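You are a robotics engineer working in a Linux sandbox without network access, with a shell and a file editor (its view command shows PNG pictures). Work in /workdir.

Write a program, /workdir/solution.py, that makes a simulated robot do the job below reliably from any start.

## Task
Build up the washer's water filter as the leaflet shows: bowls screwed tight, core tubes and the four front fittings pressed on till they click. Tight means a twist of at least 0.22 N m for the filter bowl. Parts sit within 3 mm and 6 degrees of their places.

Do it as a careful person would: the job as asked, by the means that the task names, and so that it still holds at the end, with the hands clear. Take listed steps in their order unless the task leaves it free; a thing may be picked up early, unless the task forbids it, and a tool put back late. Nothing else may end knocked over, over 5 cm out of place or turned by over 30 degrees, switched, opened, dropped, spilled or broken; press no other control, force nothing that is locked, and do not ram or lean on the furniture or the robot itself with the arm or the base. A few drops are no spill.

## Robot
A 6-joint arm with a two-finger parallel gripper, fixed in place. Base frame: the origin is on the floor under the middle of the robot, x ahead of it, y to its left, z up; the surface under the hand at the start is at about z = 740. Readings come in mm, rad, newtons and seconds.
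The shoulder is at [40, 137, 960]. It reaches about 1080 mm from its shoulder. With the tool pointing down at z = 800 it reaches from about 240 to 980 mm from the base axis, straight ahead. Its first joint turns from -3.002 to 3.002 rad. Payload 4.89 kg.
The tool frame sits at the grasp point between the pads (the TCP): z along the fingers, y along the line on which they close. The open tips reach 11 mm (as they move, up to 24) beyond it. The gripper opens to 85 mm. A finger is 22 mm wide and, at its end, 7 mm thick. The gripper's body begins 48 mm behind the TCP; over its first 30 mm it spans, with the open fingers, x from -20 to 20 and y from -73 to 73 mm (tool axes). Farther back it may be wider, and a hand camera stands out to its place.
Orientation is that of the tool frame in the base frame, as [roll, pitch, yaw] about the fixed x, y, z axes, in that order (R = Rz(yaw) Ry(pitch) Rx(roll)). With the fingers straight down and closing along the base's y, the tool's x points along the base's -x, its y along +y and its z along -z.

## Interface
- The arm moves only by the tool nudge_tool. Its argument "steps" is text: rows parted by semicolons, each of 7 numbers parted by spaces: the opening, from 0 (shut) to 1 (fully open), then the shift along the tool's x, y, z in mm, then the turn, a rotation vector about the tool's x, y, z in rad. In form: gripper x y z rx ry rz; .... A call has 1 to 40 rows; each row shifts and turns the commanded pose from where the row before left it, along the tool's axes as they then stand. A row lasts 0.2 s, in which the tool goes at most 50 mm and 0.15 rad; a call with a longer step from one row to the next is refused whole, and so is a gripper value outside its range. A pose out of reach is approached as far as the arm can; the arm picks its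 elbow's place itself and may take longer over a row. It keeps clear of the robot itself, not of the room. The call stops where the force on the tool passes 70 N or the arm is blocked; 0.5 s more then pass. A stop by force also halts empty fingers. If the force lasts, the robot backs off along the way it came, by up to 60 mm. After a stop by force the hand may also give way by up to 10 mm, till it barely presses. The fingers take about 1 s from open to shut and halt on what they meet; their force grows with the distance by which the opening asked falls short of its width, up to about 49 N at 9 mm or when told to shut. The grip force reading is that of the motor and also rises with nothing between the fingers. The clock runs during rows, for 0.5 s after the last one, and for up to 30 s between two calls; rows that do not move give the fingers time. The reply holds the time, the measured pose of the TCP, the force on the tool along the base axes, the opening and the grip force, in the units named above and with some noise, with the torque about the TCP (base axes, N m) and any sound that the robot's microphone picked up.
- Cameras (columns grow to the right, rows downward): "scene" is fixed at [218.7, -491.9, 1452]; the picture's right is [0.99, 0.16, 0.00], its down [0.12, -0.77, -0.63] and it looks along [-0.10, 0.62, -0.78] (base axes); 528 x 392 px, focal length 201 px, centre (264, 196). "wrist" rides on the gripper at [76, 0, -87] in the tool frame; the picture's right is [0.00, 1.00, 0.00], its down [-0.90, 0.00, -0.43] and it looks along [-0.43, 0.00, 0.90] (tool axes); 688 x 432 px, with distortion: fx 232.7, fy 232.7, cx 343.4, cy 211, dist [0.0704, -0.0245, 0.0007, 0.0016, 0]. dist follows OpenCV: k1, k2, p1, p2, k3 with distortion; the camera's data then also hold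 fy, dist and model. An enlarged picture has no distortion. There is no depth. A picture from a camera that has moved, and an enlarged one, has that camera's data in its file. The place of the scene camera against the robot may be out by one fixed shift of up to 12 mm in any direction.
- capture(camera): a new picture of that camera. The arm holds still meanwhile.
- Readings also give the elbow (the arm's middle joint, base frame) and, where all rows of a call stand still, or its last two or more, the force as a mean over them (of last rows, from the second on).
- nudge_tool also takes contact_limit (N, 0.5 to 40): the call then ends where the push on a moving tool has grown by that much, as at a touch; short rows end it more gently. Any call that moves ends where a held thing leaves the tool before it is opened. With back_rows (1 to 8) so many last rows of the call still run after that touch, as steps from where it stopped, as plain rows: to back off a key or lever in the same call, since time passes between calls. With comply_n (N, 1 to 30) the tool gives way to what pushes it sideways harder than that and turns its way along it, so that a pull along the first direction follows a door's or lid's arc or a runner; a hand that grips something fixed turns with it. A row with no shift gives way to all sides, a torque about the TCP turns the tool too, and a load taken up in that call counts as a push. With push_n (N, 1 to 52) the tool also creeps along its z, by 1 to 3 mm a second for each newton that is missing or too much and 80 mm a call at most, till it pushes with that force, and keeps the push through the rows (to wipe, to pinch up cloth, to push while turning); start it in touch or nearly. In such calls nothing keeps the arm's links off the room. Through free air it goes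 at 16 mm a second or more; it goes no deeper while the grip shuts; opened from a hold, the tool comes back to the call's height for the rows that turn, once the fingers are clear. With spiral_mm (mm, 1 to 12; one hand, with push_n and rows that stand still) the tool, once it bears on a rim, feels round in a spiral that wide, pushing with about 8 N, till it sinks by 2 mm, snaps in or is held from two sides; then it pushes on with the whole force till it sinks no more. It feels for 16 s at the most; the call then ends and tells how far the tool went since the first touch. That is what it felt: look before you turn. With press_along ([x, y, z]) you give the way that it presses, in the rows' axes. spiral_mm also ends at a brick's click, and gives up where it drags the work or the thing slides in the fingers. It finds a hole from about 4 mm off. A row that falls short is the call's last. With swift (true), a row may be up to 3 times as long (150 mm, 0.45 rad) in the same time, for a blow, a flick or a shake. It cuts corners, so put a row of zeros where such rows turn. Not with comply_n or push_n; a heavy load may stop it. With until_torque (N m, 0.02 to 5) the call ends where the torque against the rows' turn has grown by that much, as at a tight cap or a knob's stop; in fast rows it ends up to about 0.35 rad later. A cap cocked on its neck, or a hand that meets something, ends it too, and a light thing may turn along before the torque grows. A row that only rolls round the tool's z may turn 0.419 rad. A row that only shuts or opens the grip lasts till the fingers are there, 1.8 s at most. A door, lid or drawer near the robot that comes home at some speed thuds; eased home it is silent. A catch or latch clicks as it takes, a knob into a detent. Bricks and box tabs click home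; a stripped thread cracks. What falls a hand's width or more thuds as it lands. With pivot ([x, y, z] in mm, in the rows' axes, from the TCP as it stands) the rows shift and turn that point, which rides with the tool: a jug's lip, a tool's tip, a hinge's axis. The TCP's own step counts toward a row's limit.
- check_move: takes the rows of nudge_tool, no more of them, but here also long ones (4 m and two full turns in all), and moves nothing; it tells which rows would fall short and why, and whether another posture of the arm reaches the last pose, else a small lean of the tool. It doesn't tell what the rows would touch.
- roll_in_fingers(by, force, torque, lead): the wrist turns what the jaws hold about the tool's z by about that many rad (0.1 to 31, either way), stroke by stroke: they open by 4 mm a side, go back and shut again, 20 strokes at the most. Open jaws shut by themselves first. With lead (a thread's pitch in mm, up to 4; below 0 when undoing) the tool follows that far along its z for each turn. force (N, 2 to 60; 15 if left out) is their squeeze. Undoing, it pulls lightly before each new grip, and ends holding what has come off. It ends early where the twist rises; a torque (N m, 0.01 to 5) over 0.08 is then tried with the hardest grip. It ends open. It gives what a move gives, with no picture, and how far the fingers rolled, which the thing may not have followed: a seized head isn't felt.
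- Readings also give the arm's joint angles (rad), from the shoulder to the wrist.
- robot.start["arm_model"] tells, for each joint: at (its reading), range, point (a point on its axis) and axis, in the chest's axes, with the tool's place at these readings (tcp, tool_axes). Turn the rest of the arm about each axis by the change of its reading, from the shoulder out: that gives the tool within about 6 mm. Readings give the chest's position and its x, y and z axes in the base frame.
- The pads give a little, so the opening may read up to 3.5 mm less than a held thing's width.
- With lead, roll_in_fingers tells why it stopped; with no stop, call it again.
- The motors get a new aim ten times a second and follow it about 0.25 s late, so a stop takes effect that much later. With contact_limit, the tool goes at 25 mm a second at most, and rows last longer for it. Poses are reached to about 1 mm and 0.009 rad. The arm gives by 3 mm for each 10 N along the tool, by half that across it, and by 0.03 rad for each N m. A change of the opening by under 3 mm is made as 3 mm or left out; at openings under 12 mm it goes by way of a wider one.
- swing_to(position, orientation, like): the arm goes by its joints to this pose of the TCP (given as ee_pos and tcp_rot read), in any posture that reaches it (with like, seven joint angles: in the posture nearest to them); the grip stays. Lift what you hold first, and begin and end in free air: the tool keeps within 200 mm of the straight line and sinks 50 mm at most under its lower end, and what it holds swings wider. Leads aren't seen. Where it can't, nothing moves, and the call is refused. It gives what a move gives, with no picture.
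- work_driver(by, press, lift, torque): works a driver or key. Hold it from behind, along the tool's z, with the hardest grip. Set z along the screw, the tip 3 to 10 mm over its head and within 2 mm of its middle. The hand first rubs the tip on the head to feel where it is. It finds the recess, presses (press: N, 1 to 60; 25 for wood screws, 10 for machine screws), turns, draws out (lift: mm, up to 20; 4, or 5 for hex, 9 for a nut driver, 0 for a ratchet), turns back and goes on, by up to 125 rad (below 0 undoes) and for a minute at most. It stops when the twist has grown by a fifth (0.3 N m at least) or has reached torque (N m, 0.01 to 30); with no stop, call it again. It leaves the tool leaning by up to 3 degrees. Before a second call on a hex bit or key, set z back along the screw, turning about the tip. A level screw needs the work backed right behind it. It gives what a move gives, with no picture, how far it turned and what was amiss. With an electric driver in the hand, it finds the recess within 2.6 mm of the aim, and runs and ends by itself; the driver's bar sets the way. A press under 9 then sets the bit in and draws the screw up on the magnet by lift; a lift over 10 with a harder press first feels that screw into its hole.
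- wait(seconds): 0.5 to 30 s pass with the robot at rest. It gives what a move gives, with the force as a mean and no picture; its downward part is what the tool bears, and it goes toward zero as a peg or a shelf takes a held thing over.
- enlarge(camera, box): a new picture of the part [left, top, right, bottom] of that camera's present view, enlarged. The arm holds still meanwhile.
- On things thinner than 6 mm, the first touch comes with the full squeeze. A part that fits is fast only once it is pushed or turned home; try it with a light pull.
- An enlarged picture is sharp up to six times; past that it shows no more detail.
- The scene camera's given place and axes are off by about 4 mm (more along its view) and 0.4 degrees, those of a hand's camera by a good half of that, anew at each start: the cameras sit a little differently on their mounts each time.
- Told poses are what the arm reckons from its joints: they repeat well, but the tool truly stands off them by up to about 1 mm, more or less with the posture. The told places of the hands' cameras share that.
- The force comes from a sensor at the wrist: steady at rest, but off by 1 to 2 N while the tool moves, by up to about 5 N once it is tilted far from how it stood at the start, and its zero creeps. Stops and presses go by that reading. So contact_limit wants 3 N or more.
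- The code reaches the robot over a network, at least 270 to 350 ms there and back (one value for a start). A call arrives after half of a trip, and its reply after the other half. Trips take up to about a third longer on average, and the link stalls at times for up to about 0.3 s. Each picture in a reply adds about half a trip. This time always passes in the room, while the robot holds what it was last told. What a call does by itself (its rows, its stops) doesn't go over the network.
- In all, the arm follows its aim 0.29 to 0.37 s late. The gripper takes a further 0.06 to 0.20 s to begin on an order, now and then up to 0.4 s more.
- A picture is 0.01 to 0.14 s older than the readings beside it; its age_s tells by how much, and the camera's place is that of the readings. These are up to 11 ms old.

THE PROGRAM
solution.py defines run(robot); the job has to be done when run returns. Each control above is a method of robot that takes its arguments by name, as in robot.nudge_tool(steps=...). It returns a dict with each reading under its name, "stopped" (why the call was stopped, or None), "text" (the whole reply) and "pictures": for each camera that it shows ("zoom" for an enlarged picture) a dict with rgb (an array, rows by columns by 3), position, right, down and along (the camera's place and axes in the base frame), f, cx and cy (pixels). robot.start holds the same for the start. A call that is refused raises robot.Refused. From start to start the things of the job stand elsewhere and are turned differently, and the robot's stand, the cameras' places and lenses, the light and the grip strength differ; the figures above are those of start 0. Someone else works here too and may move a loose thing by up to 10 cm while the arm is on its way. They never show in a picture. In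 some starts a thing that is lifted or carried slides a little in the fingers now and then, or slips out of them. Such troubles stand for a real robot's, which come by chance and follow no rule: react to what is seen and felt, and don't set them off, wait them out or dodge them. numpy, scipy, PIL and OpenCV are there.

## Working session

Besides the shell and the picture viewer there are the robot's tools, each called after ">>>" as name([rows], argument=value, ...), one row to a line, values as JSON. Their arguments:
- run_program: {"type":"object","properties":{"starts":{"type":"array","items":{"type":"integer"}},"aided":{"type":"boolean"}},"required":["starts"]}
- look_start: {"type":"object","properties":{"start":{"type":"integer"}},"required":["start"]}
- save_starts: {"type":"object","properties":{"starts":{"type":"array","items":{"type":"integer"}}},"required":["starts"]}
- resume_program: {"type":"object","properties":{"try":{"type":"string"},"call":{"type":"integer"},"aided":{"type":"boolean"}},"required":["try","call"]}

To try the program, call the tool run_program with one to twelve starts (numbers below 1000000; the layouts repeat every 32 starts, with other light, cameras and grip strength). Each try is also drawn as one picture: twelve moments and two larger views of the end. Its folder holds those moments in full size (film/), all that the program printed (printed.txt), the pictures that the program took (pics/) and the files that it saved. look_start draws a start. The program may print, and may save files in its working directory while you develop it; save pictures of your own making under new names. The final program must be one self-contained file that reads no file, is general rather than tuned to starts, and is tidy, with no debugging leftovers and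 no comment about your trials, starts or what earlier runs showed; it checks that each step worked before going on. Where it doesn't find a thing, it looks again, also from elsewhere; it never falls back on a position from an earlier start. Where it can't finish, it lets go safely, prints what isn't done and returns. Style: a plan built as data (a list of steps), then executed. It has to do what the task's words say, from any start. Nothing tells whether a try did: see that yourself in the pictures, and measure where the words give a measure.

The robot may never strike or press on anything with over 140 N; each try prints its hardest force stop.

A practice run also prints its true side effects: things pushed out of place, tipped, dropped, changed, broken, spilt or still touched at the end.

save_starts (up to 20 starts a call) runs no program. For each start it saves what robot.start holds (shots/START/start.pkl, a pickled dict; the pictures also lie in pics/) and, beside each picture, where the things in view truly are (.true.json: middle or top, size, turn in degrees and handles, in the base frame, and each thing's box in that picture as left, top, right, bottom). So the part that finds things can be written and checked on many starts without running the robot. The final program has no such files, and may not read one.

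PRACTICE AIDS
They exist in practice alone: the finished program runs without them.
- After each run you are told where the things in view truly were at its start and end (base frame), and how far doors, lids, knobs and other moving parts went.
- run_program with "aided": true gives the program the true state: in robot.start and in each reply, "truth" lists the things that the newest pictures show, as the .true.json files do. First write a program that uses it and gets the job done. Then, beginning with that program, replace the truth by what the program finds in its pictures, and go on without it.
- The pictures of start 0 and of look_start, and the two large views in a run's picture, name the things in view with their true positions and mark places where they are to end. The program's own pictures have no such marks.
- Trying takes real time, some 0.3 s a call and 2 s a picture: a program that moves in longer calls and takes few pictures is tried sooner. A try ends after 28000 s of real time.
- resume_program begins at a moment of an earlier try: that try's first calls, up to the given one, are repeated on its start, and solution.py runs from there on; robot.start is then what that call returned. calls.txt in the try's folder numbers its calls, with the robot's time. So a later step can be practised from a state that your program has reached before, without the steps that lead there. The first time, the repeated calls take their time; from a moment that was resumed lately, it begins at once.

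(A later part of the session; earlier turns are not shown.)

>>> run_program(starts=[0,2,3,4,5,6], aided=true)

```text
start 0: the program ran to its end; ended at 43 s after 26 calls; force stops 0; side effects: none; picture: runs/013_start0/film.png
truly, at the start (base frame, mm): filter head middle [626.0, 263.0, 763.0], turned 34.0 degrees; seal ring middle [339.0, 481.0, 755.0], turned -45.0 degrees; sediment cartridge middle [615.0, 516.0, 780.0], turned -45.0 degrees; cartridge cap middle [442.0, 583.0, 752.0], turned -45.0 degrees; seal ring middle [399.0, 421.0, 755.0], turned -45.0 degrees; carbon cartridge middle [495.0, 636.0, 780.0], turned -45.0 degrees; cartridge cap middle [502.0, 523.0, 752.0], turned -45.0 degrees; seal ring middle [459.0, 361.0, 755.0], turned -45.0 degrees; resin cartridge middle [555.0, 576.0, 780.0], turned -45.0 degrees; cartridge cap middle [562.0, 463.0, 752.0], turned -45.0 degrees; core tube middle [392.0, 534.0, 784.0], turned -45.0 degrees; filter bowl middle [916.0, 194.0, 793.0], turned -45.0 degrees; core tube middle [452.0, 474.0, 784.0], turned -45.0 degrees; filter bowl middle [976.0, 134.0, 793.0], turned -45.0 degrees; core tube middle [513.0, 414.0, 784.0], turned -45.0 degrees; filter bowl middle [1036.0, 74.0, 793.0], turned -45.0 degrees
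truly, at the end (base frame, mm): filter head middle [626.0, 263.0, 763.0], turned 34.0 degrees; sediment cartridge middle [615.0, 516.0, 780.0], turned -45.0 degrees; cartridge cap middle [442.0, 583.0, 752.0], turned -45.0 degrees; seal ring middle [399.0, 421.0, 755.0], turned -45.0 degrees; carbon cartridge middle [495.0, 636.0, 780.0], turned -45.0 degrees; cartridge cap middle [502.0, 523.0, 752.0], turned -45.0 degrees; seal ring middle [459.0, 361.0, 755.0], turned -45.0 degrees; resin cartridge middle [555.0, 576.0, 780.0], turned -45.0 degrees; cartridge cap middle [562.0, 463.0, 752.0], turned -45.0 degrees; filter bowl middle [916.0, 194.0, 793.0], turned -45.0 degrees; core tube middle [452.0, 474.0, 784.0], turned -45.0 degrees; filter bowl middle [976.0, 134.0, 793.0], turned -45.0 degrees; core tube middle [513.0, 414.0, 784.0], turned -45.0 degrees; filter bowl middle [1036.0, 74.0, 793.0], turned -45.0 degrees; inlet hose tail middle [785.0, 42.0, 767.0], turned -45.0 degrees; outlet hose tail middle [951.0, 10.0, 767.0], turned -45.0 degrees
3 go p[626.2, 263.4, 1009.9] e[ 0.2  0.4 -0.1] r[-3.  1.  0.] F[-0.2, 0.1, -0.3] T[-0.01, -0.02, 0.03] o85.0 g0.1 
5 go p[625.4, 263.3, 949.9] e[-0.6  0.3 -0.1] r[-2.  1.  1.] F[0.2, 0.2, 0.1] T[-0.02, 0.02, 0.03] o85.0 g0.0 
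10 go p[625.8, 263.2, 1010.0] e[-0.2  0.2  0. ] r[ 4. -0. -2.] F[0.2, -0.5, -0.6] T[0.07, 0.04, 0.01] o85.0 g0.0 
11 go p[625.8, 263.3, 950.3] e[-0.2  0.3  0.3] r[ 3.  2. -4.] F[0.0, -0.3, -0.9] T[0.05, -0.01, 0.02] o85.0 g0.0 
15 go p[626.1, 263.4, 1009.9] e[ 0.1  0.4 -0.1] r[ 2.  4. -0.] F[-0.6, 0.1, -1.0] T[-0.02, -0.09, 0.01] o85.0 g0.0 
17 go p[626.4, 263.6, 950.0] e[0.4 0.6 0. ] r[ 2.  4. -2.] F[-0.1, -0.1, -0.1] T[0.03, 0.0, 0.02] o85.0 g0.2 
20 go p[568.1, 298.1, 900.2] e[-0.7  0.1  0.2] r[-0. -4.  1.] F[0.4, 0.0, -0.6] T[0.01, 0.04, 0.01] o85.0 g0.0 
22 go p[688.0, 287.4, 900.5] e[-0.4 -0.3  0.5] r[-2. -1.  1.] F[-0.9, -0.4, -1.1] T[0.05, -0.11, 0.01] o85.0 g0.1 
27 go p[684.7, 294.6, 900.1] e[-0.4 -0.1  0.1] r[ 1. -1. -3.] F[0.4, -0.1, -0.3] T[0.02, 0.05, 0.01] o85.0 g0.0 
29 go p[614.9, 196.6, 900.2] e[-1.  -0.1  0.2] r[ 4. -3. -1.] F[0.2, 0.1, -0.3] T[-0.04, 0.04, 0.01] o85.0 g0.0 
31 go p[625.8, 263.7, 835.3] e[-0.2  0.7  0.3] r[-1. -2. -1.] F[-0.3, -0.1, -0.8] T[0.04, -0.06, 0.01] o85.0 g0.1 
36 go p[625.5, 263.4, 835.3] e[-0.5  0.4  0.3] r[ 2.  3. -3.] F[0.3, -0.1, -0.9] T[0.02, 0.04, 0.02] o85.0 g0.1 
37 go p[626.0, 263.5, 900.4] e[0.  0.5 0.4] r[ 2.  1. -5.] F[0.3, -0.1, -0.7] T[0.01, 0.05, 0.0] o85.0 g0.0 
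40 go p[625.9, 262.8, 880.4] e[-0.1 -0.2  0.4] r[-0. -2. -1.] F[-1.6, 1.0, 1.8] T[-0.13, 0.02, -0.16] o85.0 g0.1 
42 go p[553.4, 229.5, 880.7] e[-0.   0.2  0.7] r[ 1. -4. -1.] F[-1.3, 0.6, 1.3] T[-0.06, 0.02, -0.12] o85.0 g0.0

start 2: the program ran to its end; ended at 44 s after 26 calls; force stops 0; side effects: none; picture: runs/013_start2/film.png
truly, at the start (base frame, mm): filter head middle [668.0, 180.0, 763.0], turned -146.0 degrees; seal ring middle [374.0, 445.0, 755.0], turned -45.0 degrees; sediment cartridge middle [651.0, 481.0, 780.0], turned -45.0 degrees; cartridge cap middle [477.0, 548.0, 752.0], turned -45.0 degrees; seal ring middle [435.0, 385.0, 755.0], turned -45.0 degrees; carbon cartridge middle [530.0, 601.0, 780.0], turned -45.0 degrees; cartridge cap middle [537.0, 488.0, 752.0], turned -45.0 degrees; seal ring middle [495.0, 325.0, 755.0], turned -45.0 degrees; resin cartridge middle [590.0, 541.0, 780.0], turned -45.0 degrees; cartridge cap middle [598.0, 428.0, 752.0], turned -45.0 degrees; core tube middle [428.0, 498.0, 784.0], turned -45.0 degrees; filter bowl middle [951.0, 159.0, 793.0], turned -45.0 degrees; core tube middle [488.0, 438.0, 784.0], turned -45.0 degrees; filter bowl middle [1011.0, 99.0, 793.0], turned -45.0 degrees; core tube middle [548.0, 378.0, 784.0], turned -45.0 degrees; filter bowl middle [1071.0, 39.0, 793.0], turned -45.0 degrees
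truly, at the end (base frame, mm): filter head middle [668.0, 180.0, 763.0], turned -146.0 degrees; sediment cartridge middle [651.0, 481.0, 780.0], turned -45.0 degrees; carbon cartridge middle [530.0, 601.0, 780.0], turned -45.0 degrees; cartridge cap middle [537.0, 488.0, 752.0], turned -45.0 degrees; seal ring middle [495.0, 325.0, 755.0], turned -45.0 degrees; resin cartridge middle [590.0, 541.0, 780.0], turned -45.0 degrees; cartridge cap middle [598.0, 428.0, 752.0], turned -45.0 degrees; filter bowl middle [951.0, 159.0, 793.0], turned -45.0 degrees; filter bowl middle [1011.0, 99.0, 793.0], turned -45.0 degrees; core tube middle [548.0, 378.0, 784.0], turned -45.0 degrees; filter bowl middle [1071.0, 39.0, 793.0], turned -45.0 degrees; inlet hose tail middle [820.0, 7.0, 767.0], turned -45.0 degrees; outlet hose tail middle [986.0, -25.0, 767.0], turned -45.0 degrees; pressure gauge middle [879.0, -63.0, 761.0], turned -35.0 degrees; shut-off wheel middle [887.0, 74.0, 759.0], turned -45.0 degrees; cartridge tray middle [509.0, 459.0, 747.0], turned -45.0 degrees
4 go p[667.7, 179.9, 1009.8] e[-0.3 -0.1 -0.2] r[-1.  4.  1.] F[-0.1, 0.3, -0.2] T[-0.06, -0.01, -0.04] o85.1 g0.0 
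5 go p[668.1, 179.8, 950.2] e[ 0.1 -0.2  0.2] r[-2.  2.  5.] F[-0.2, -0.5, -0.1] T[0.07, -0.03, 0.0] o85.1 g0.0 
10 go p[667.4, 179.8, 1010.0] e[-0.6 -0.2  0. ] r[-2. -0. -3.] F[0.2, 0.0, 0.4] T[0.01, 0.02, -0.06] o85.1 g0.1 
11 go p[667.9, 179.9, 950.5] e[-0.1 -0.1  0.5] r[-2. -0. -5.] F[-0.4, -0.3, 0.2] T[0.04, -0.06, 0.0] o85.1 g0.0 
16 go p[667.4, 179.9, 1010.2] e[-0.6 -0.1  0.2] r[ 4. -1. -0.] F[-0.1, -0.2, -0.2] T[0.03, -0.03, -0.02] o85.1 g0.1 
17 go p[667.8, 180.4, 950.2] e[-0.2  0.4  0.2] r[ 4. -1. -2.] F[-0.1, 0.2, 0.1] T[-0.03, -0.03, -0.01] o85.1 g0.1 
20 go p[615.9, 223.1, 900.0] e[-0.6  0.1  0. ] r[-2. -1. -1.] F[0.1, -0.1, 0.4] T[0.04, 0.01, -0.01] o85.1 g0.0 
23 go p[732.6, 195.2, 900.4] e[-0.7 -0.1  0.4] r[-2.  2. -1.] F[-0.2, 0.4, 0.2] T[-0.06, -0.04, -0.01] o85.1 g0.1 
27 go p[730.9, 202.7, 900.4] e[-0.2  0.   0.4] r[-3. -0. -0.] F[-0.1, -0.2, 0.1] T[0.03, 0.0, -0.01] o85.1 g0.0 
30 go p[647.2, 116.2, 900.7] e[-1.1  0.3  0.7] r[ 0. -2.  2.] F[-0.4, 0.2, -0.5] T[-0.01, -0.04, -0.01] o85.1 g0.1 
32 go p[667.0, 179.6, 835.1] e[-1.  -0.4  0.1] r[-4.  1.  2.] F[-0.1, 0.0, 0.0] T[0.02, -0.05, -0.02] o85.1 g0.0 
36 go p[667.4, 180.3, 835.4] e[-0.6  0.3  0.4] r[ 2.  1. -3.] F[-0.5, 0.1, -0.4] T[0.01, -0.07, 0.0] o85.1 g0.1 
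38 go p[667.2, 180.0, 900.3] e[-0.8  0.   0.3] r[ 2.  1. -6.] F[0.1, 0.3, 0.3] T[-0.03, 0.02, -0.02] o85.1 g0.0 
41 go p[667.4, 180.3, 880.7] e[-0.6  0.3  0.7] r[-0.  2.  1.] F[-1.4, -0.9, 0.1] T[0.09, -0.13, 0.03] o85.1 g0.1 
43 go p[590.4, 157.8, 880.8] e[-0.9  0.5  0.8] r[ 1. -2.  2.] F[-1.1, -0.5, 0.0] T[0.08, -0.08, 0.01] o85.1 g0.0

start 3: the program ran to its end; ended at 40 s after 26 calls; force stops 0; side effects: none; picture: runs/013_start3/film.png
truly, at the start (base frame, mm): filter head middle [758.0, 188.0, 763.0], turned -47.0 degrees; seal ring middle [410.0, 410.0, 755.0], turned -45.0 degrees; sediment cartridge middle [686.0, 445.0, 780.0], turned -45.0 degrees; cartridge cap middle [513.0, 513.0, 752.0], turned -45.0 degrees; seal ring middle [470.0, 350.0, 755.0], turned -45.0 degrees; carbon cartridge middle [566.0, 566.0, 780.0], turned -45.0 degrees; cartridge cap middle [573.0, 453.0, 752.0], turned -45.0 degrees; seal ring middle [530.0, 290.0, 755.0], turned -45.0 degrees; resin cartridge middle [626.0, 506.0, 780.0], turned -45.0 degrees; cartridge cap middle [633.0, 392.0, 752.0], turned -45.0 degrees; core tube middle [463.0, 463.0, 784.0], turned -45.0 degrees; filter bowl middle [986.0, 124.0, 793.0], turned -45.0 degrees; core tube middle [523.0, 403.0, 784.0], turned -45.0 degrees; filter bowl middle [1047.0, 64.0, 793.0], turned -45.0 degrees; core tube middle [583.0, 343.0, 784.0], turned -45.0 degrees; filter bowl middle [1107.0, 4.0, 793.0], turned -45.0 degrees
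truly, at the end (base frame, mm): filter head middle [758.0, 188.0, 763.0], turned -47.0 degrees; seal ring middle [410.0, 410.0, 755.0], turned -45.0 degrees; sediment cartridge middle [686.0, 445.0, 780.0], turned -45.0 degrees; cartridge cap middle [513.0, 513.0, 752.0], turned -45.0 degrees; seal ring middle [470.0, 350.0, 755.0], turned -45.0 degrees; carbon cartridge middle [566.0, 566.0, 780.0], turned -45.0 degrees; cartridge cap middle [573.0, 453.0, 752.0], turned -45.0 degrees; seal ring middle [530.0, 290.0, 755.0], turned -45.0 degrees; resin cartridge middle [626.0, 506.0, 780.0], turned -45.0 degrees; cartridge cap middle [633.0, 392.0, 752.0], turned -45.0 degrees; core tube middle [463.0, 463.0, 784.0], turned -45.0 degrees; filter bowl middle [986.0, 124.0, 793.0], turned -45.0 degrees; core tube middle [523.0, 403.0, 784.0], turned -45.0 degrees; filter bowl middle [1047.0, 64.0, 793.0], turned -45.0 degrees; core tube middle [583.0, 343.0, 784.0], turned -45.0 degrees; filter bowl middle [1107.0, 4.0, 793.0], turned -45.0 degrees
4 go p[758.1, 188.0, 1010.2] e[0.1 0.  0.2] r[-1.  5. -1.] F[0.5, 0.4, 0.0] T[-0.05, 0.05, 0.03] o85.1 g0.1 
5 go p[758.4, 187.7, 950.7] e[ 0.4 -0.3  0.7] r[-1.  4.  2.] F[0.0, 0.5, 0.4] T[-0.05, -0.02, 0.01] o85.1 g0.0 
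9 go p[757.8, 188.0, 1011.0] e[-0.2  0.   1. ] r[ 1. -5. -2.] F[0.0, 0.0, -0.3] T[0.0, 0.0, 0.0] o85.1 g0.0 
10 go p[758.0, 187.6, 951.2] e[ 0.  -0.4  1.2] r[ 0. -4. -4.] F[0.0, 0.4, 0.2] T[-0.05, -0.01, 0.0] o85.1 g0.0 
15 go p[758.1, 187.9, 1010.7] e[ 0.1 -0.1  0.7] r[ 4. -1.  0.] F[0.0, 0.3, -0.3] T[-0.03, 0.0, 0.02] o85.1 g0.1 
16 go p[758.3, 187.9, 951.1] e[ 0.3 -0.1  1.1] r[ 5.  0. -4.] F[-0.2, 0.5, 0.4] T[-0.06, -0.03, 0.03] o85.1 g0.0 
19 go p[707.8, 232.1, 901.7] e[ 0.2 -0.2  1.7] r[-0. -6. -5.] F[0.4, -0.1, -0.3] T[0.04, 0.03, 0.0] o85.1 g0.0 
21 go p[823.8, 201.3, 901.9] e[ 0.1 -0.4  1.9] r[ 0.  2. -1.] F[-0.1, 0.1, 0.0] T[-0.01, 0.0, 0.02] o85.1 g0.0 
25 go p[821.8, 209.6, 901.5] e[0.1 0.5 1.5] r[-3.  3. -6.] F[0.3, 0.1, -0.2] T[-0.02, 0.03, 0.01] o85.1 g0.0 
27 go p[736.7, 124.2, 901.0] e[ 0.  -0.2  1. ] r[-0.  0. -2.] F[-0.1, 0.5, -0.2] T[-0.05, 0.0, 0.02] o85.1 g0.1 
29 go p[758.2, 188.4, 836.3] e[0.2 0.4 1.3] r[-4.  1. -2.] F[-0.4, 0.0, 0.5] T[0.02, -0.07, 0.0] o85.1 g0.0 
33 go p[758.3, 188.1, 836.0] e[0.3 0.1 1. ] r[ 2. -1. -3.] F[0.3, -0.5, 0.1] T[0.08, 0.03, 0.0] o85.1 g0.0 
35 go p[757.9, 187.9, 901.6] e[-0.1 -0.1  1.6] r[ 2. -1. -3.] F[0.0, 0.3, -0.1] T[-0.03, 0.01, 0.0] o85.1 g0.0 
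38 go p[757.9, 188.1, 880.9] e[-0.1  0.1  0.9] r[ 4. -4. -6.] F[-0.8, -0.3, 1.6] T[0.01, 0.04, 0.03] o85.1 g0.1 
40 go p[681.1, 167.2, 881.1] e[0.3 0.  1.1] r[ 3. -6. -3.] F[-0.5, -0.4, 1.2] T[0.01, 0.05, 0.03] o85.1 g0.1

start 4: the program ran to its end; ended at 43 s after 26 calls; force stops 0; side effects: none; picture: runs/013_start4/film.png
truly, at the start (base frame, mm): filter head middle [711.0, 161.0, 763.0], turned 46.0 degrees; seal ring middle [410.0, 410.0, 755.0], turned -45.0 degrees; sediment cartridge middle [686.0, 446.0, 780.0], turned -45.0 degrees; cartridge cap middle [512.0, 513.0, 752.0], turned -45.0 degrees; seal ring middle [470.0, 350.0, 755.0], turned -45.0 degrees; carbon cartridge middle [565.0, 566.0, 780.0], turned -45.0 degrees; cartridge cap middle [573.0, 453.0, 752.0], turned -45.0 degrees; seal ring middle [530.0, 290.0, 755.0], turned -45.0 degrees; resin cartridge middle [626.0, 506.0, 780.0], turned -45.0 degrees; cartridge cap middle [633.0, 393.0, 752.0], turned -45.0 degrees; core tube middle [463.0, 463.0, 784.0], turned -45.0 degrees; filter bowl middle [986.0, 124.0, 793.0], turned -45.0 degrees; core tube middle [523.0, 403.0, 784.0], turned -45.0 degrees; filter bowl middle [1046.0, 64.0, 793.0], turned -45.0 degrees; core tube middle [583.0, 343.0, 784.0], turned -45.0 degrees; filter bowl middle [1107.0, 4.0, 793.0], turned -45.0 degrees
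truly, at the end (base frame, mm): filter head middle [711.0, 161.0, 763.0], turned 46.0 degrees; sediment cartridge middle [686.0, 446.0, 780.0], turned -45.0 degrees; seal ring middle [470.0, 350.0, 755.0], turned -45.0 degrees; cartridge cap middle [573.0, 453.0, 752.0], turned -45.0 degrees; seal ring middle [530.0, 290.0, 755.0], turned -45.0 degrees; resin cartridge middle [626.0, 506.0, 780.0], turned -45.0 degrees; cartridge cap middle [633.0, 393.0, 752.0], turned -45.0 degrees; filter bowl middle [986.0, 124.0, 793.0], turned -45.0 degrees; filter bowl middle [1046.0, 64.0, 793.0], turned -45.0 degrees; core tube middle [583.0, 343.0, 784.0], turned -45.0 degrees; filter bowl middle [1107.0, 4.0, 793.0], turned -45.0 degrees; inlet hose tail middle [856.0, -28.0, 767.0], turned -45.0 degrees; outlet hose tail middle [1022.0, -60.0, 767.0], turned -45.0 degrees; pressure gauge middle [880.0, -147.0, 756.0], turned 157.0 degrees; shut-off wheel middle [923.0, 39.0, 759.0], turned -45.0 degrees; cartridge tray middle [544.0, 424.0, 747.0], turned -45.0 degrees
4 go p[711.0, 160.5, 1010.5] e[ 0.  -0.5  0.5] r[-2. -1.  1.] F[-0.8, 0.1, -0.3] T[0.0, -0.11, 0.0] o85.1 g0.1 
5 go p[711.3, 160.5, 950.5] e[ 0.3 -0.5  0.5] r[-2.  1.  1.] F[-0.7, -0.4, 0.2] T[0.07, -0.1, 0.03] o85.1 g0.1 
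10 go p[710.5, 160.6, 1011.0] e[-0.5 -0.4  1. ] r[ 1. -4.  0.] F[-0.1, 0.0, -0.1] T[0.02, -0.03, -0.02] o85.1 g0.1 
11 go p[710.8, 160.7, 950.6] e[-0.2 -0.3  0.6] r[ 0. -2. -4.] F[-0.4, 0.8, -0.4] T[-0.13, -0.06, 0.01] o85.1 g0.0 
16 go p[710.7, 160.8, 1010.5] e[-0.3 -0.2  0.5] r[4. 2. 1.] F[-0.8, 0.0, -0.5] T[-0.01, -0.1, 0.0] o85.1 g0.1 
17 go p[711.2, 160.7, 950.5] e[ 0.2 -0.3  0.5] r[ 4.  2. -2.] F[-0.5, 0.1, 0.0] T[-0.02, -0.07, 0.01] o85.1 g0.1 
20 go p[661.3, 205.8, 900.8] e[-0.3 -0.5  0.8] r[ 1. -5. -4.] F[-0.2, -0.1, 0.2] T[0.03, -0.03, 0.02] o85.1 g0.0 
22 go p[777.3, 172.8, 901.3] e[ 0.4 -0.6  1.3] r[ 0.  2. -1.] F[-0.1, 0.0, -0.5] T[-0.02, -0.02, 0.01] o85.1 g0.0 
27 go p[774.6, 180.9, 901.5] e[-0.5  0.1  1.5] r[-5. -0. -6.] F[0.0, -0.1, -0.2] T[0.02, 0.01, 0.0] o85.1 g0.0 
29 go p[688.0, 97.3, 901.4] e[-0.4 -0.5  1.4] r[-2. -2. -2.] F[-0.4, 0.2, -0.4] T[-0.05, -0.05, 0.01] o85.1 g0.1 
31 go p[710.9, 161.0, 836.1] e[-0.1  0.   1.1] r[-7.  1. -4.] F[-0.2, 0.3, -0.1] T[-0.02, -0.05, 0.01] o85.1 g0.1 
36 go p[711.1, 161.0, 836.3] e[0.1 0.  1.3] r[ 3. -5. -1.] F[-0.2, -0.4, 0.2] T[0.05, -0.04, 0.0] o85.1 g0.2 
37 go p[711.1, 160.9, 901.3] e[ 0.1 -0.1  1.3] r[ 3. -5. -1.] F[0.0, -0.1, -0.9] T[0.02, 0.0, 0.0] o85.1 g0.2 
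40 go p[710.7, 160.7, 881.5] e[-0.3 -0.3  1.5] r[ 0. -3. -0.] F[1.0, -1.1, 0.1] T[0.07, 0.14, 0.15] o85.1 g0.0 
42 go p[633.6, 141.4, 880.9] e[ 0.3 -0.4  0.9] r[ 2. -7.  0.] F[1.7, -1.0, -0.5] T[0.07, 0.18, 0.17] o85.1 g0.1

start 5: the program ran to its end; ended at 42 s after 26 calls; force stops 0; side effects: none; picture: runs/013_start5/film.png
truly, at the start (base frame, mm): filter head middle [722.0, 377.0, 763.0], turned -45.0 degrees; seal ring middle [374.0, 587.0, 755.0], turned -45.0 degrees; sediment cartridge middle [651.0, 622.0, 780.0], turned -45.0 degrees; cartridge cap middle [477.0, 689.0, 752.0], turned -45.0 degrees; seal ring middle [435.0, 527.0, 755.0], turned -45.0 degrees; carbon cartridge middle [530.0, 742.0, 780.0], turned -45.0 degrees; cartridge cap middle [537.0, 629.0, 752.0], turned -45.0 degrees; seal ring middle [495.0, 467.0, 755.0], turned -45.0 degrees; resin cartridge middle [590.0, 682.0, 780.0], turned -45.0 degrees; cartridge cap middle [598.0, 569.0, 752.0], turned -45.0 degrees; core tube middle [428.0, 640.0, 784.0], turned -45.0 degrees; filter bowl middle [951.0, 301.0, 793.0], turned -45.0 degrees; core tube middle [488.0, 580.0, 784.0], turned -45.0 degrees; filter bowl middle [1011.0, 240.0, 793.0], turned -45.0 degrees; core tube middle [548.0, 520.0, 784.0], turned -45.0 degrees; filter bowl middle [1071.0, 180.0, 793.0], turned -45.0 degrees
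truly, at the end (base frame, mm): filter head middle [722.0, 377.0, 763.0], turned -45.0 degrees; seal ring middle [374.0, 587.0, 755.0], turned -45.0 degrees; sediment cartridge middle [651.0, 622.0, 780.0], turned -45.0 degrees; seal ring middle [435.0, 527.0, 755.0], turned -45.0 degrees; carbon cartridge middle [530.0, 742.0, 780.0], turned -45.0 degrees; cartridge cap middle [537.0, 629.0, 752.0], turned -45.0 degrees; seal ring middle [495.0, 467.0, 755.0], turned -45.0 degrees; resin cartridge middle [590.0, 682.0, 780.0], turned -45.0 degrees; cartridge cap middle [598.0, 569.0, 752.0], turned -45.0 degrees; filter bowl middle [951.0, 301.0, 793.0], turned -45.0 degrees; core tube middle [488.0, 580.0, 784.0], turned -45.0 degrees; filter bowl middle [1011.0, 240.0, 793.0], turned -45.0 degrees; core tube middle [548.0, 520.0, 784.0], turned -45.0 degrees; filter bowl middle [1071.0, 180.0, 793.0], turned -45.0 degrees; inlet hose tail middle [820.0, 148.0, 767.0], turned -45.0 degrees; outlet hose tail middle [986.0, 117.0, 767.0], turned -45.0 degrees
3 go p[721.2, 377.7, 1009.3] e[-0.8  0.7 -0.7] r[-3.  4. -2.] F[-0.1, -0.5, -0.2] T[0.08, -0.03, 0.01] o85.1 g0.1 
5 go p[721.7, 377.8, 949.4] e[-0.3  0.8 -0.6] r[-3.  4.  1.] F[-0.4, -0.3, 0.2] T[0.03, -0.04, 0.04] o85.1 g0.0 
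9 go p[721.5, 377.8, 1009.5] e[-0.5  0.8 -0.5] r[ 0.  0. -0.] F[-0.5, 0.1, -0.4] T[0.01, -0.1, 0.0] o85.1 g0.1 
10 go p[721.9, 378.1, 949.7] e[-0.1  1.1 -0.3] r[ 0.  0. -1.] F[-0.3, 0.3, -0.6] T[-0.04, -0.04, 0.02] o85.1 g0.1 
15 go p[721.6, 377.6, 1010.0] e[-0.4  0.6  0. ] r[2. 1. 6.] F[-0.4, 0.4, 0.1] T[-0.04, -0.05, 0.01] o85.1 g0.0 
16 go p[721.9, 377.7, 949.7] e[-0.1  0.7 -0.3] r[3. 2. 4.] F[0.0, 0.4, 0.5] T[-0.03, 0.0, 0.05] o85.1 g0.1 
19 go p[661.6, 407.6, 900.2] e[-0.5  0.4  0.2] r[ 2. -4. -0.] F[-0.2, -0.2, -0.4] T[0.04, -0.01, 0.04] o85.1 g0.1 
21 go p[782.0, 407.4, 899.6] e[-0.1  0.6 -0.4] r[0. 4. 2.] F[-0.8, -0.1, -0.1] T[0.0, -0.14, 0.0] o85.1 g0.1 
26 go p[778.1, 414.5, 899.3] e[-0.2  1.  -0.7] r[-3.  2. -0.] F[-0.6, -0.5, -0.3] T[0.07, -0.11, 0.04] o85.1 g0.1 
28 go p[716.4, 310.3, 899.9] e[-1.   0.2 -0.1] r[ 1. -1.  4.] F[-0.5, -0.1, -0.4] T[0.06, -0.05, 0.02] o85.1 g0.1 
30 go p[721.7, 377.9, 835.1] e[-0.3  0.9  0.1] r[-5.  3.  4.] F[-0.1, -0.2, 0.1] T[0.06, -0.01, -0.01] o85.1 g0.1 
34 go p[721.4, 377.3, 835.1] e[-0.6  0.3  0.1] r[ 2. -2. -0.] F[-0.7, -0.2, -0.2] T[0.05, -0.13, 0.03] o85.1 g0.0 
36 go p[721.7, 377.7, 900.1] e[-0.3  0.7  0.1] r[ 1. -2. -4.] F[-0.2, 0.2, -0.1] T[-0.04, -0.02, 0.01] o85.1 g0.1 
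39 go p[721.3, 377.4, 879.7] e[-0.7  0.4 -0.3] r[-1. -1. -4.] F[1.1, 1.7, -0.5] T[-0.24, 0.11, 0.0] o85.1 g0.0 
41 go p[651.5, 338.0, 879.7] e[-1.   0.6 -0.3] r[-0. -5. -2.] F[1.6, 2.0, -0.8] T[-0.23, 0.17, -0.04] o85.1 g0.1

start 6: the program ran to its end; ended at 47 s after 26 calls; force stops 0; side effects: none; picture: runs/013_start6/film.png
truly, at the start (base frame, mm): filter head middle [639.0, 284.0, 763.0], turned -131.0 degrees; seal ring middle [339.0, 552.0, 755.0], turned -45.0 degrees; sediment cartridge middle [615.0, 587.0, 780.0], turned -45.0 degrees; cartridge cap middle [442.0, 654.0, 752.0], turned -45.0 degrees; seal ring middle [399.0, 491.0, 755.0], turned -45.0 degrees; carbon cartridge middle [495.0, 707.0, 780.0], turned -45.0 degrees; cartridge cap middle [502.0, 594.0, 752.0], turned -45.0 degrees; seal ring middle [459.0, 431.0, 755.0], turned -45.0 degrees; resin cartridge middle [555.0, 647.0, 780.0], turned -45.0 degrees; cartridge cap middle [562.0, 534.0, 752.0], turned -45.0 degrees; core tube middle [392.0, 604.0, 784.0], turned -45.0 degrees; filter bowl middle [916.0, 265.0, 793.0], turned -45.0 degrees; core tube middle [452.0, 544.0, 784.0], turned -45.0 degrees; filter bowl middle [976.0, 205.0, 793.0], turned -45.0 degrees; core tube middle [513.0, 484.0, 784.0], turned -45.0 degrees; filter bowl middle [1036.0, 145.0, 793.0], turned -45.0 degrees
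truly, at the end (base frame, mm): filter head middle [639.0, 284.0, 763.0], turned -131.0 degrees; seal ring middle [339.0, 552.0, 755.0], turned -45.0 degrees; sediment cartridge middle [615.0, 587.0, 780.0], turned -45.0 degrees; cartridge cap middle [442.0, 654.0, 752.0], turned -45.0 degrees; carbon cartridge middle [495.0, 707.0, 780.0], turned -45.0 degrees; cartridge cap middle [502.0, 594.0, 752.0], turned -45.0 degrees; seal ring middle [459.0, 431.0, 755.0], turned -45.0 degrees; resin cartridge middle [555.0, 647.0, 780.0], turned -45.0 degrees; cartridge cap middle [562.0, 534.0, 752.0], turned -45.0 degrees; filter bowl middle [916.0, 265.0, 793.0], turned -45.0 degrees; core tube middle [452.0, 544.0, 784.0], turned -45.0 degrees; filter bowl middle [976.0, 205.0, 793.0], turned -45.0 degrees; core tube middle [513.0, 484.0, 784.0], turned -45.0 degrees; filter bowl middle [1036.0, 145.0, 793.0], turned -45.0 degrees; inlet hose tail middle [785.0, 113.0, 767.0], turned -45.0 degrees; outlet hose tail middle [951.0, 81.0, 767.0], turned -45.0 degrees
5 go p[639.1, 284.1, 1009.7] e[ 0.1  0.1 -0.3] r[-2. -0. -2.] F[-0.2, 0.1, -0.1] T[-0.02, -0.02, 0.01] o85.2 g0.0 
7 go p[639.2, 283.9, 950.0] e[ 0.2 -0.1  0. ] r[-2. -0. -2.] F[0.0, -0.2, 0.0] T[0.04, -0.01, 0.01] o85.2 g0.1 
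12 go p[638.9, 284.1, 1009.8] e[-0.1  0.1 -0.2] r[ 2. -3.  2.] F[0.1, 0.2, -0.2] T[-0.02, 0.0, 0.0] o85.2 g0.0 
13 go p[639.3, 284.0, 949.6] e[ 0.3  0.  -0.4] r[ 1. -2. -0.] F[0.0, 0.1, 0.3] T[-0.02, -0.01, 0.0] o85.2 g0.1 
18 go p[638.8, 284.2, 1010.3] e[-0.2  0.2  0.3] r[ 2.  1. -4.] F[0.0, 0.1, -0.2] T[0.0, 0.02, 0.0] o85.2 g0.1 
19 go p[639.1, 284.2, 950.0] e[0.1 0.2 0. ] r[ 2.  1. -5.] F[0.3, -0.1, -0.1] T[0.02, 0.05, 0.0] o85.2 g0.0 
23 go p[581.4, 317.4, 900.1] e[ 0.3 -0.4  0.1] r[-0. -4. -0.] F[0.2, -0.4, 0.0] T[0.06, 0.04, -0.01] o85.2 g0.0 
25 go p[701.8, 310.0, 900.6] e[ 1.  -0.1  0.6] r[0. 0. 3.] F[-0.5, -0.3, 0.0] T[0.04, -0.09, 0.0] o85.2 g0.1 
30 go p[697.7, 317.0, 900.5] e[0.3 0.1 0.5] r[ 0. -3.  0.] F[-0.1, 0.1, 0.0] T[0.0, -0.02, 0.01] o85.2 g0.1 
32 go p[630.4, 217.6, 900.5] e[0.1 0.1 0.5] r[ 2. -3.  2.] F[0.0, 0.1, -0.4] T[0.01, 0.0, 0.0] o85.2 g0.0 
34 go p[638.7, 284.4, 835.6] e[-0.3  0.4  0.6] r[-1. -1.  1.] F[0.1, -0.3, 0.1] T[0.06, 0.0, -0.01] o85.2 g0.1 
39 go p[638.9, 284.2, 835.4] e[-0.1  0.2  0.4] r[ 2. -2. -0.] F[0.6, -0.4, 0.0] T[0.09, 0.06, 0.0] o85.2 g0.0 
41 go p[638.5, 284.0, 900.8] e[-0.5  0.   0.8] r[ 2. -2. -1.] F[0.4, -0.2, 0.1] T[0.05, 0.07, 0.01] o85.2 g0.1 
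44 go p[638.8, 283.9, 880.8] e[-0.2 -0.1  0.8] r[ 3. -3. -1.] F[1.0, 0.0, -0.6] T[0.05, 0.06, 0.05] o85.2 g0.0 
46 go p[567.3, 248.9, 879.9] e[ 0.1  0.1 -0.1] r[ 2. -5.  1.] F[1.4, -0.1, -1.0] T[0.06, 0.09, 0.08] o85.2 g0.2
```

```bash
cd /workdir && ls . dev runs && cat dev/base2.py && cat dev/vis.py && cat /tmp/h.py
```

```text
.:
dev
pics
runs
shots
solution.py
start0

dev:
base.py
base2.py
mont.py
vis.py

runs:
002_start1
004_start0
005_start0
006_start0
007_start0
008_start0
009_start0
010_start0
011_start0
012_start0
013_start0
013_start2
013_start3
013_start4
013_start5
013_start6
import numpy as np, cv2, pickle
from scipy.spatial.transform import Rotation as Rot
def Rof(r): return Rot.from_euler('xyz', r['tcp_rot']).as_matrix()
def down(yaw,tilt=0): return Rot.from_euler('z', yaw).as_matrix() @ np.diag([-1.,1,-1])@Rot.from_euler('y',-tilt).as_matrix()
def tip(w): return 11+np.sqrt(57.15**2-(w/2-5)**2)*.94-43.1*.94
class A:
    def __init__(s, robot):
        s.r=robot; s.last=robot.start; s.g=s.last['opening']/85; s.g=min(1,s.g); s.sync()
    def sync(s): s.cp=s.p; s.cR=s.R
    @property
    def p(s): return np.array(s.last['ee_pos'],float)
    @property
    def R(s): return Rof(s.last)
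    def log(s,tag):
        r=s.last
        extra=[l for l in r['text'].split('\n') if l.split(':')[0] not in ('t','ee_pos','tcp_rot','ft_force','wrist_torque','opening','grasp_force','joint angles','elbow','chest position','chest axes',"joints allow a turn about the tool's z of")]
        print(f"{r['t']:.0f} {tag} p{r['ee_pos']} e{(s.p-s.cp).round(1)} r{(Rot.from_matrix(s.R@s.cR.T).as_rotvec()*1e3).round()} F{r['ft_force']} T{r['wrist_torque']} o{r['opening']} g{r['grasp_force']}",[e[:90] for e in extra if not e.startswith('mean')] or '')
    def nudge(s,rows,tag='',**k):
        s.last=s.r.nudge_tool(steps='; '.join(' '.join(f'{x:.4f}' for x in r) for r in rows),**k)
        s.g=rows[-1][0]; s.log(tag)
        if s.last['stopped'] or k.get('push_n'): s.sync()
        return s.last
    def go(s,*way,R=None,w=None,step=45,tag='go',**k):
        g=s.g if w is None else w/85; rows=[]
        for q in way:
            p,R1=q if isinstance(q,tuple) else (q,s.cR if R is None else R)
            p=np.array(p,float); rv=Rot.from_matrix(s.cR.T@R1).as_rotvec(); d=p-s.cp
            n=int(max(1,np.ceil(np.linalg.norm(d)/step),np.ceil(np.linalg.norm(rv)/0.14)))
            for i in range(n):
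                Ri=s.cR@Rot.from_rotvec(rv*i/n).as_matrix(); rows.append([g,*(Ri.T@d/n),*(rv/n)])
            s.cp,s.cR=p,R1
        while rows:
            r=s.nudge(rows[:40],tag,**k); rows=rows[40:]
            if r['stopped']: break
        return r
    def z(s,z,**k): return s.go([s.cp[0],s.cp[1],z],**k)
    def grip(s,w): return s.nudge([[w/85,0,0,0,0,0,0]],f'grip{w}')
    def over(s,xy,z,R,safe=930,w=None,**k):
        return s.go([s.cp[0],s.cp[1],max(safe,s.cp[2])],([xy[0],xy[1],safe],R),[xy[0],xy[1],z],R=R,w=w,**k) if False else s.go(([s.cp[0],s.cp[1],max(safe,s.cp[2])],s.cR),([xy[0],xy[1],safe],R),([xy[0],xy[1],z],R),w=w,**k)
    def push(s,n,rows=5,**k): return s.nudge([[s.g,0,0,0,0,0,0]]*rows,f'push{n}',push_n=n,**k)
    def snap(s,box=(213,130,473,293),near=None):
        r=s.r.enlarge(camera='wrist',box=list(box))
        for t in r.get('truth',[]):
            if near is not None and np.linalg.norm(np.array(t['centre'][:2])-near[:2])<45: print('   ',t['name'],t['centre'],t['tilt'],t['size'],t['foot_top_z'])
        return r
def H(x,y):
    a=np.radians(33.29); return np.array([626.41+np.cos(a)*x-np.sin(a)*y,261.28+np.sin(a)*x+np.cos(a)*y])
import numpy as np, cv2, pickle, json, glob
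from scipy.spatial.transform import Rotation as Rot
from scipy.optimize import least_squares
from scipy.ndimage import map_coordinates
def load(png):
    d=json.load(open(png[:-4]+'.json')); d={k:(np.array(v) if isinstance(v,list) else v) for k,v in d.items()}
    d['rgb']=cv2.imread(png)[...,::-1].copy(); return d
def project(pic,P,cal=None):
    A=np.array([pic['right'],pic['down'],pic['along']])
    q=(np.asarray(P,float)-pic['position'])@A.T
    if cal is not None: q=(q-cal[:3])@Rot.from_rotvec(cal[3:]).as_matrix()
    x,y=q[...,0]/q[...,2],q[...,1]/q[...,2]
    if 'dist' in pic:
        k1,k2,p1,p2,k3=pic['dist']; r2=x*x+y*y; k=1+r2*(k1+r2*(k2+r2*k3))
        x,y=x*k+2*p1*x*y+p2*(r2+2*x*x), y*k+p1*(r2+2*y*y)+2*p2*x*y
    return np.stack([pic['cx']+pic['f']*x,pic['cy']+pic.get('fy',pic['f'])*y],-1)
def ortho(pic,c,z,half,res,cal=None,yaw=0):
    g=np.arange(-half,half,res); X,Y=np.meshgrid(g,-g)
    cs,sn=np.cos(yaw),np.sin(yaw)
    P=np.stack([c[0]+cs*X-sn*Y,c[1]+sn*X+cs*Y,X*0+z],-1)
    uv=project(pic,P,cal).astype(np.float32)
    return cv2.remap(pic['rgb'],uv[...,0],uv[...,1],cv2.INTER_LINEAR)
def hidden(cam,P,cyls):
    # cyls: (x,y,r,z0,z1)
    h=np.zeros(len(P),bool); d=cam-P
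    for x,y,r,z0,z1 in cyls:
        t0=np.maximum((z0-P[:,2])/d[:,2],1e-3); t1=(z1-P[:,2])/d[:,2]
        e=P[:,:2]-[x,y]; t=np.clip(-(e*d[:,:2]).sum(1)/(d[:,:2]**2).sum(1),t0,np.maximum(t0,t1))
        h|=(t1>t0)&(np.linalg.norm(e+t[:,None]*d[:,:2],axis=1)<r)
    return h
def edges(pic,uv,n,w,sign=0):
    s=np.arange(-w,w+.01,.5); pts=uv[:,None]+s[None,:,None]*n[:,None]
    im=pic.setdefault('blur',cv2.GaussianBlur(pic['rgb'].astype(np.float32),(0,0),.8))
    v=cv2.remap(im,pts[...,0].astype(np.float32),pts[...,1].astype(np.float32),cv2.INTER_LINEAR)
    g=v[:,2:]-v[:,:-2]
    g=np.linalg.norm(g,axis=2) if sign==0 else sign*g.sum(2)/1.7
    i=np.clip(g.argmax(1),1,g.shape[1]-2); k=np.arange(len(i))
    a,b,c=g[k,i-1],g[k,i],g[k,i+1]
    off=s[i+1]+.5*np.clip(.5*(a-c)/np.minimum(a-2*b+c,-1e-6),-1,1)
    H,W=im.shape[:2]
    ok=(b>6)&(b>=a)&(b>=c)&(pts[...,0].min(1)>1)&(pts[...,0].max(1)<W-2)&(pts[...,1].min(1)>1)&(pts[...,1].max(1)<H-2)
    return uv+off[:,None]*n,ok
def fit(pics,par,free,model,widths=(3,1.5,.8,.6),occl=None,show=None,prior=None):
    th=np.linspace(0,2*np.pi,72,endpoint=False); U=np.stack([np.cos(th),np.sin(th),0*th],1)
    def pts(par): return np.concatenate([np.array(c[:3])+c[3]*U for c in model(par)])
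    def cal(par): return np.array([par.get(k,0) for k in 'c0 c1 c2 c3 c4 c5'.split()])*[1,1,1,1e-3,1e-3,1e-3]
    for w in widths:
        obs=[]
        for j,pic in enumerate(pics):
            C=model(par); P=pts(par); uv=project(pic,P,cal(par))
            T=np.tile(np.stack([-U[:,1],U[:,0],0*th],1),(len(C),1)); t=project(pic,P+.1*T,cal(par))-uv
            n=np.stack([t[:,1],-t[:,0]],1); n/=np.linalg.norm(n,axis=1)[:,None]
            sc=pic['f']/((P.mean(0)-pic['position'])@pic['along'])
            e,ok=edges(pic,uv,n,max(1.5,w*sc))
            ok&=(P-pic['position'])@pic['along']>30
            if occl: ok&=~hidden(pic['position'],P,occl(par))
            for ci,c in enumerate(C):
                if len(c)>4:
                    dd=pic['position'][:2]-np.array(c[:2]); fac=(U[:,:2]@dd-c[3])*c[4]>0
                    ok[ci*72:ci*72+72]&=fac
            obs.append((ok,e[ok],n[ok],sc))
        def res(x):
            q=dict(par); q.update(zip(free,x)); P=pts(q)
            r=[((project(pic,P[ok]+[q.get(f'dx{pic.get("g")}',0),q.get(f'dy{pic.get("g")}',0),q.get(f'dz{pic.get("g")}',0)],cal(q))-e)*n).sum(1)/sc for pic,(ok,e,n,sc) in zip(pics,obs)]
            if prior: r.append(np.array([q[k]*v for k,v in prior.items()]))
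            return np.concatenate(r)
        r=least_squares(res,[par[k] for k in free],loss='soft_l1',f_scale=.1); par.update(zip(free,r.x))
    print('n',len(r.fun),'med',np.median(abs(r.fun)).round(3),{k:round(float(par[k]),2) for k in free})
    if show:
        ims=[]
        for pic in pics:
            im=pic['rgb'][:432].copy()
            for u,v in project(pic,pts(par),cal(par)):
                if abs(u)<2000 and abs(v)<2000: cv2.circle(im,(int(u*16),int(v*16)),12,(255,0,255),-1,cv2.LINE_AA,4)
            ims.append(im)
        while len(ims)%2: ims.append(ims[0]*0)
        cv2.imwrite(show,np.vstack([np.hstack(ims[i:i+2]) for i in range(0,len(ims),2)])[...,::-1])
    return par
import sys; sys.path.insert(0,'dev')
from vis import *
D=pickle.load(open('runs/008_start0/data.pkl','rb'))
pics=[D[i][1] for i in (1,2,4,5,7,8)]+[load(f'runs/006_start0/pics/00{i}_zoom.png') for i in (3,4,6)]+[load(f'runs/007_start0/pics/0{i}_zoom.png') for i in (15,16)]
par=dict(x=626,y=263,yaw=34,z=768,sp=87,ny=28,ro=35.5,ri=31.3,c0=0,c1=0,c2=0,c3=0,c4=0,c5=0,zn=786,rn=21.2,rn2=19.7,zp=782,rp=3.2,fy=-44,fx=68,zf=785,rf=4)
def W(q,x,y):
    a=np.radians(q['yaw']); return q['x']+np.cos(a)*x-np.sin(a)*y,q['y']+np.sin(a)*x+np.cos(a)*y
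m1=lambda q:[(*W(q,k*q['sp'],q['ny']),q['z'],q[r]) for k in (-1,0,1) for r in ('ro','ri')]
oc=lambda q:[(*W(q,k*q['sp'],q['ny']),24,q['z'],786) for k in (-1,0,1)]+[(*W(q,k*q['fx'],q['fy']),7,q['z'],786) for k in (-1.5,-.5,.5,1.5)]
C='c0 c1 c2 c3 c4 c5'.split()
par=fit(pics,par,'x y yaw z sp ro ri'.split()+C,m1,(2,2,1.5,1,.8,.6),oc)
m2=lambda q:[(*W(q,k*q['sp'],q['ny']),q['zp'],q['rp']) for k in (-1,0,1)]
par=fit(pics,par,'zp rp'.split(),m2,(1.5,1,.6,.4))
m3=lambda q:[(*W(q,k*q['fx'],q['fy']),q['zf'],q['rf']) for k in (-1.5,-.5,.5,1.5)]
par=fit(pics,par,'zf rf fx fy'.split(),m3,(1.5,1,.6,.4))
m4=lambda q:[(*W(q,k*q['sp'],q['ny']),q['zn'],q[r]) for k in (-1,0,1) for r in ('rn','rn2')]
par=fit(pics,par,'zn rn rn2'.split(),m4,(.7,.5,.4,.4))
fit([pics[i] for i in (0,3,7,8,9,10)],par,['z'],lambda q:m1(q)+m2(q)+m3(q)+m4(q),(.3,),oc,show='/tmp/a.png')
for k in (-1.5,-.5,.5,1.5):
    q=dict(par); q['fx']=k*68
    fit(pics,q,'fx fy zf rf'.split(),lambda q:[(*W(q,q['fx'],q['fy']),q['zf'],q['rf'])],(1,.6,.4))
pickle.dump(par,open('/tmp/par0.pkl','wb'))
```

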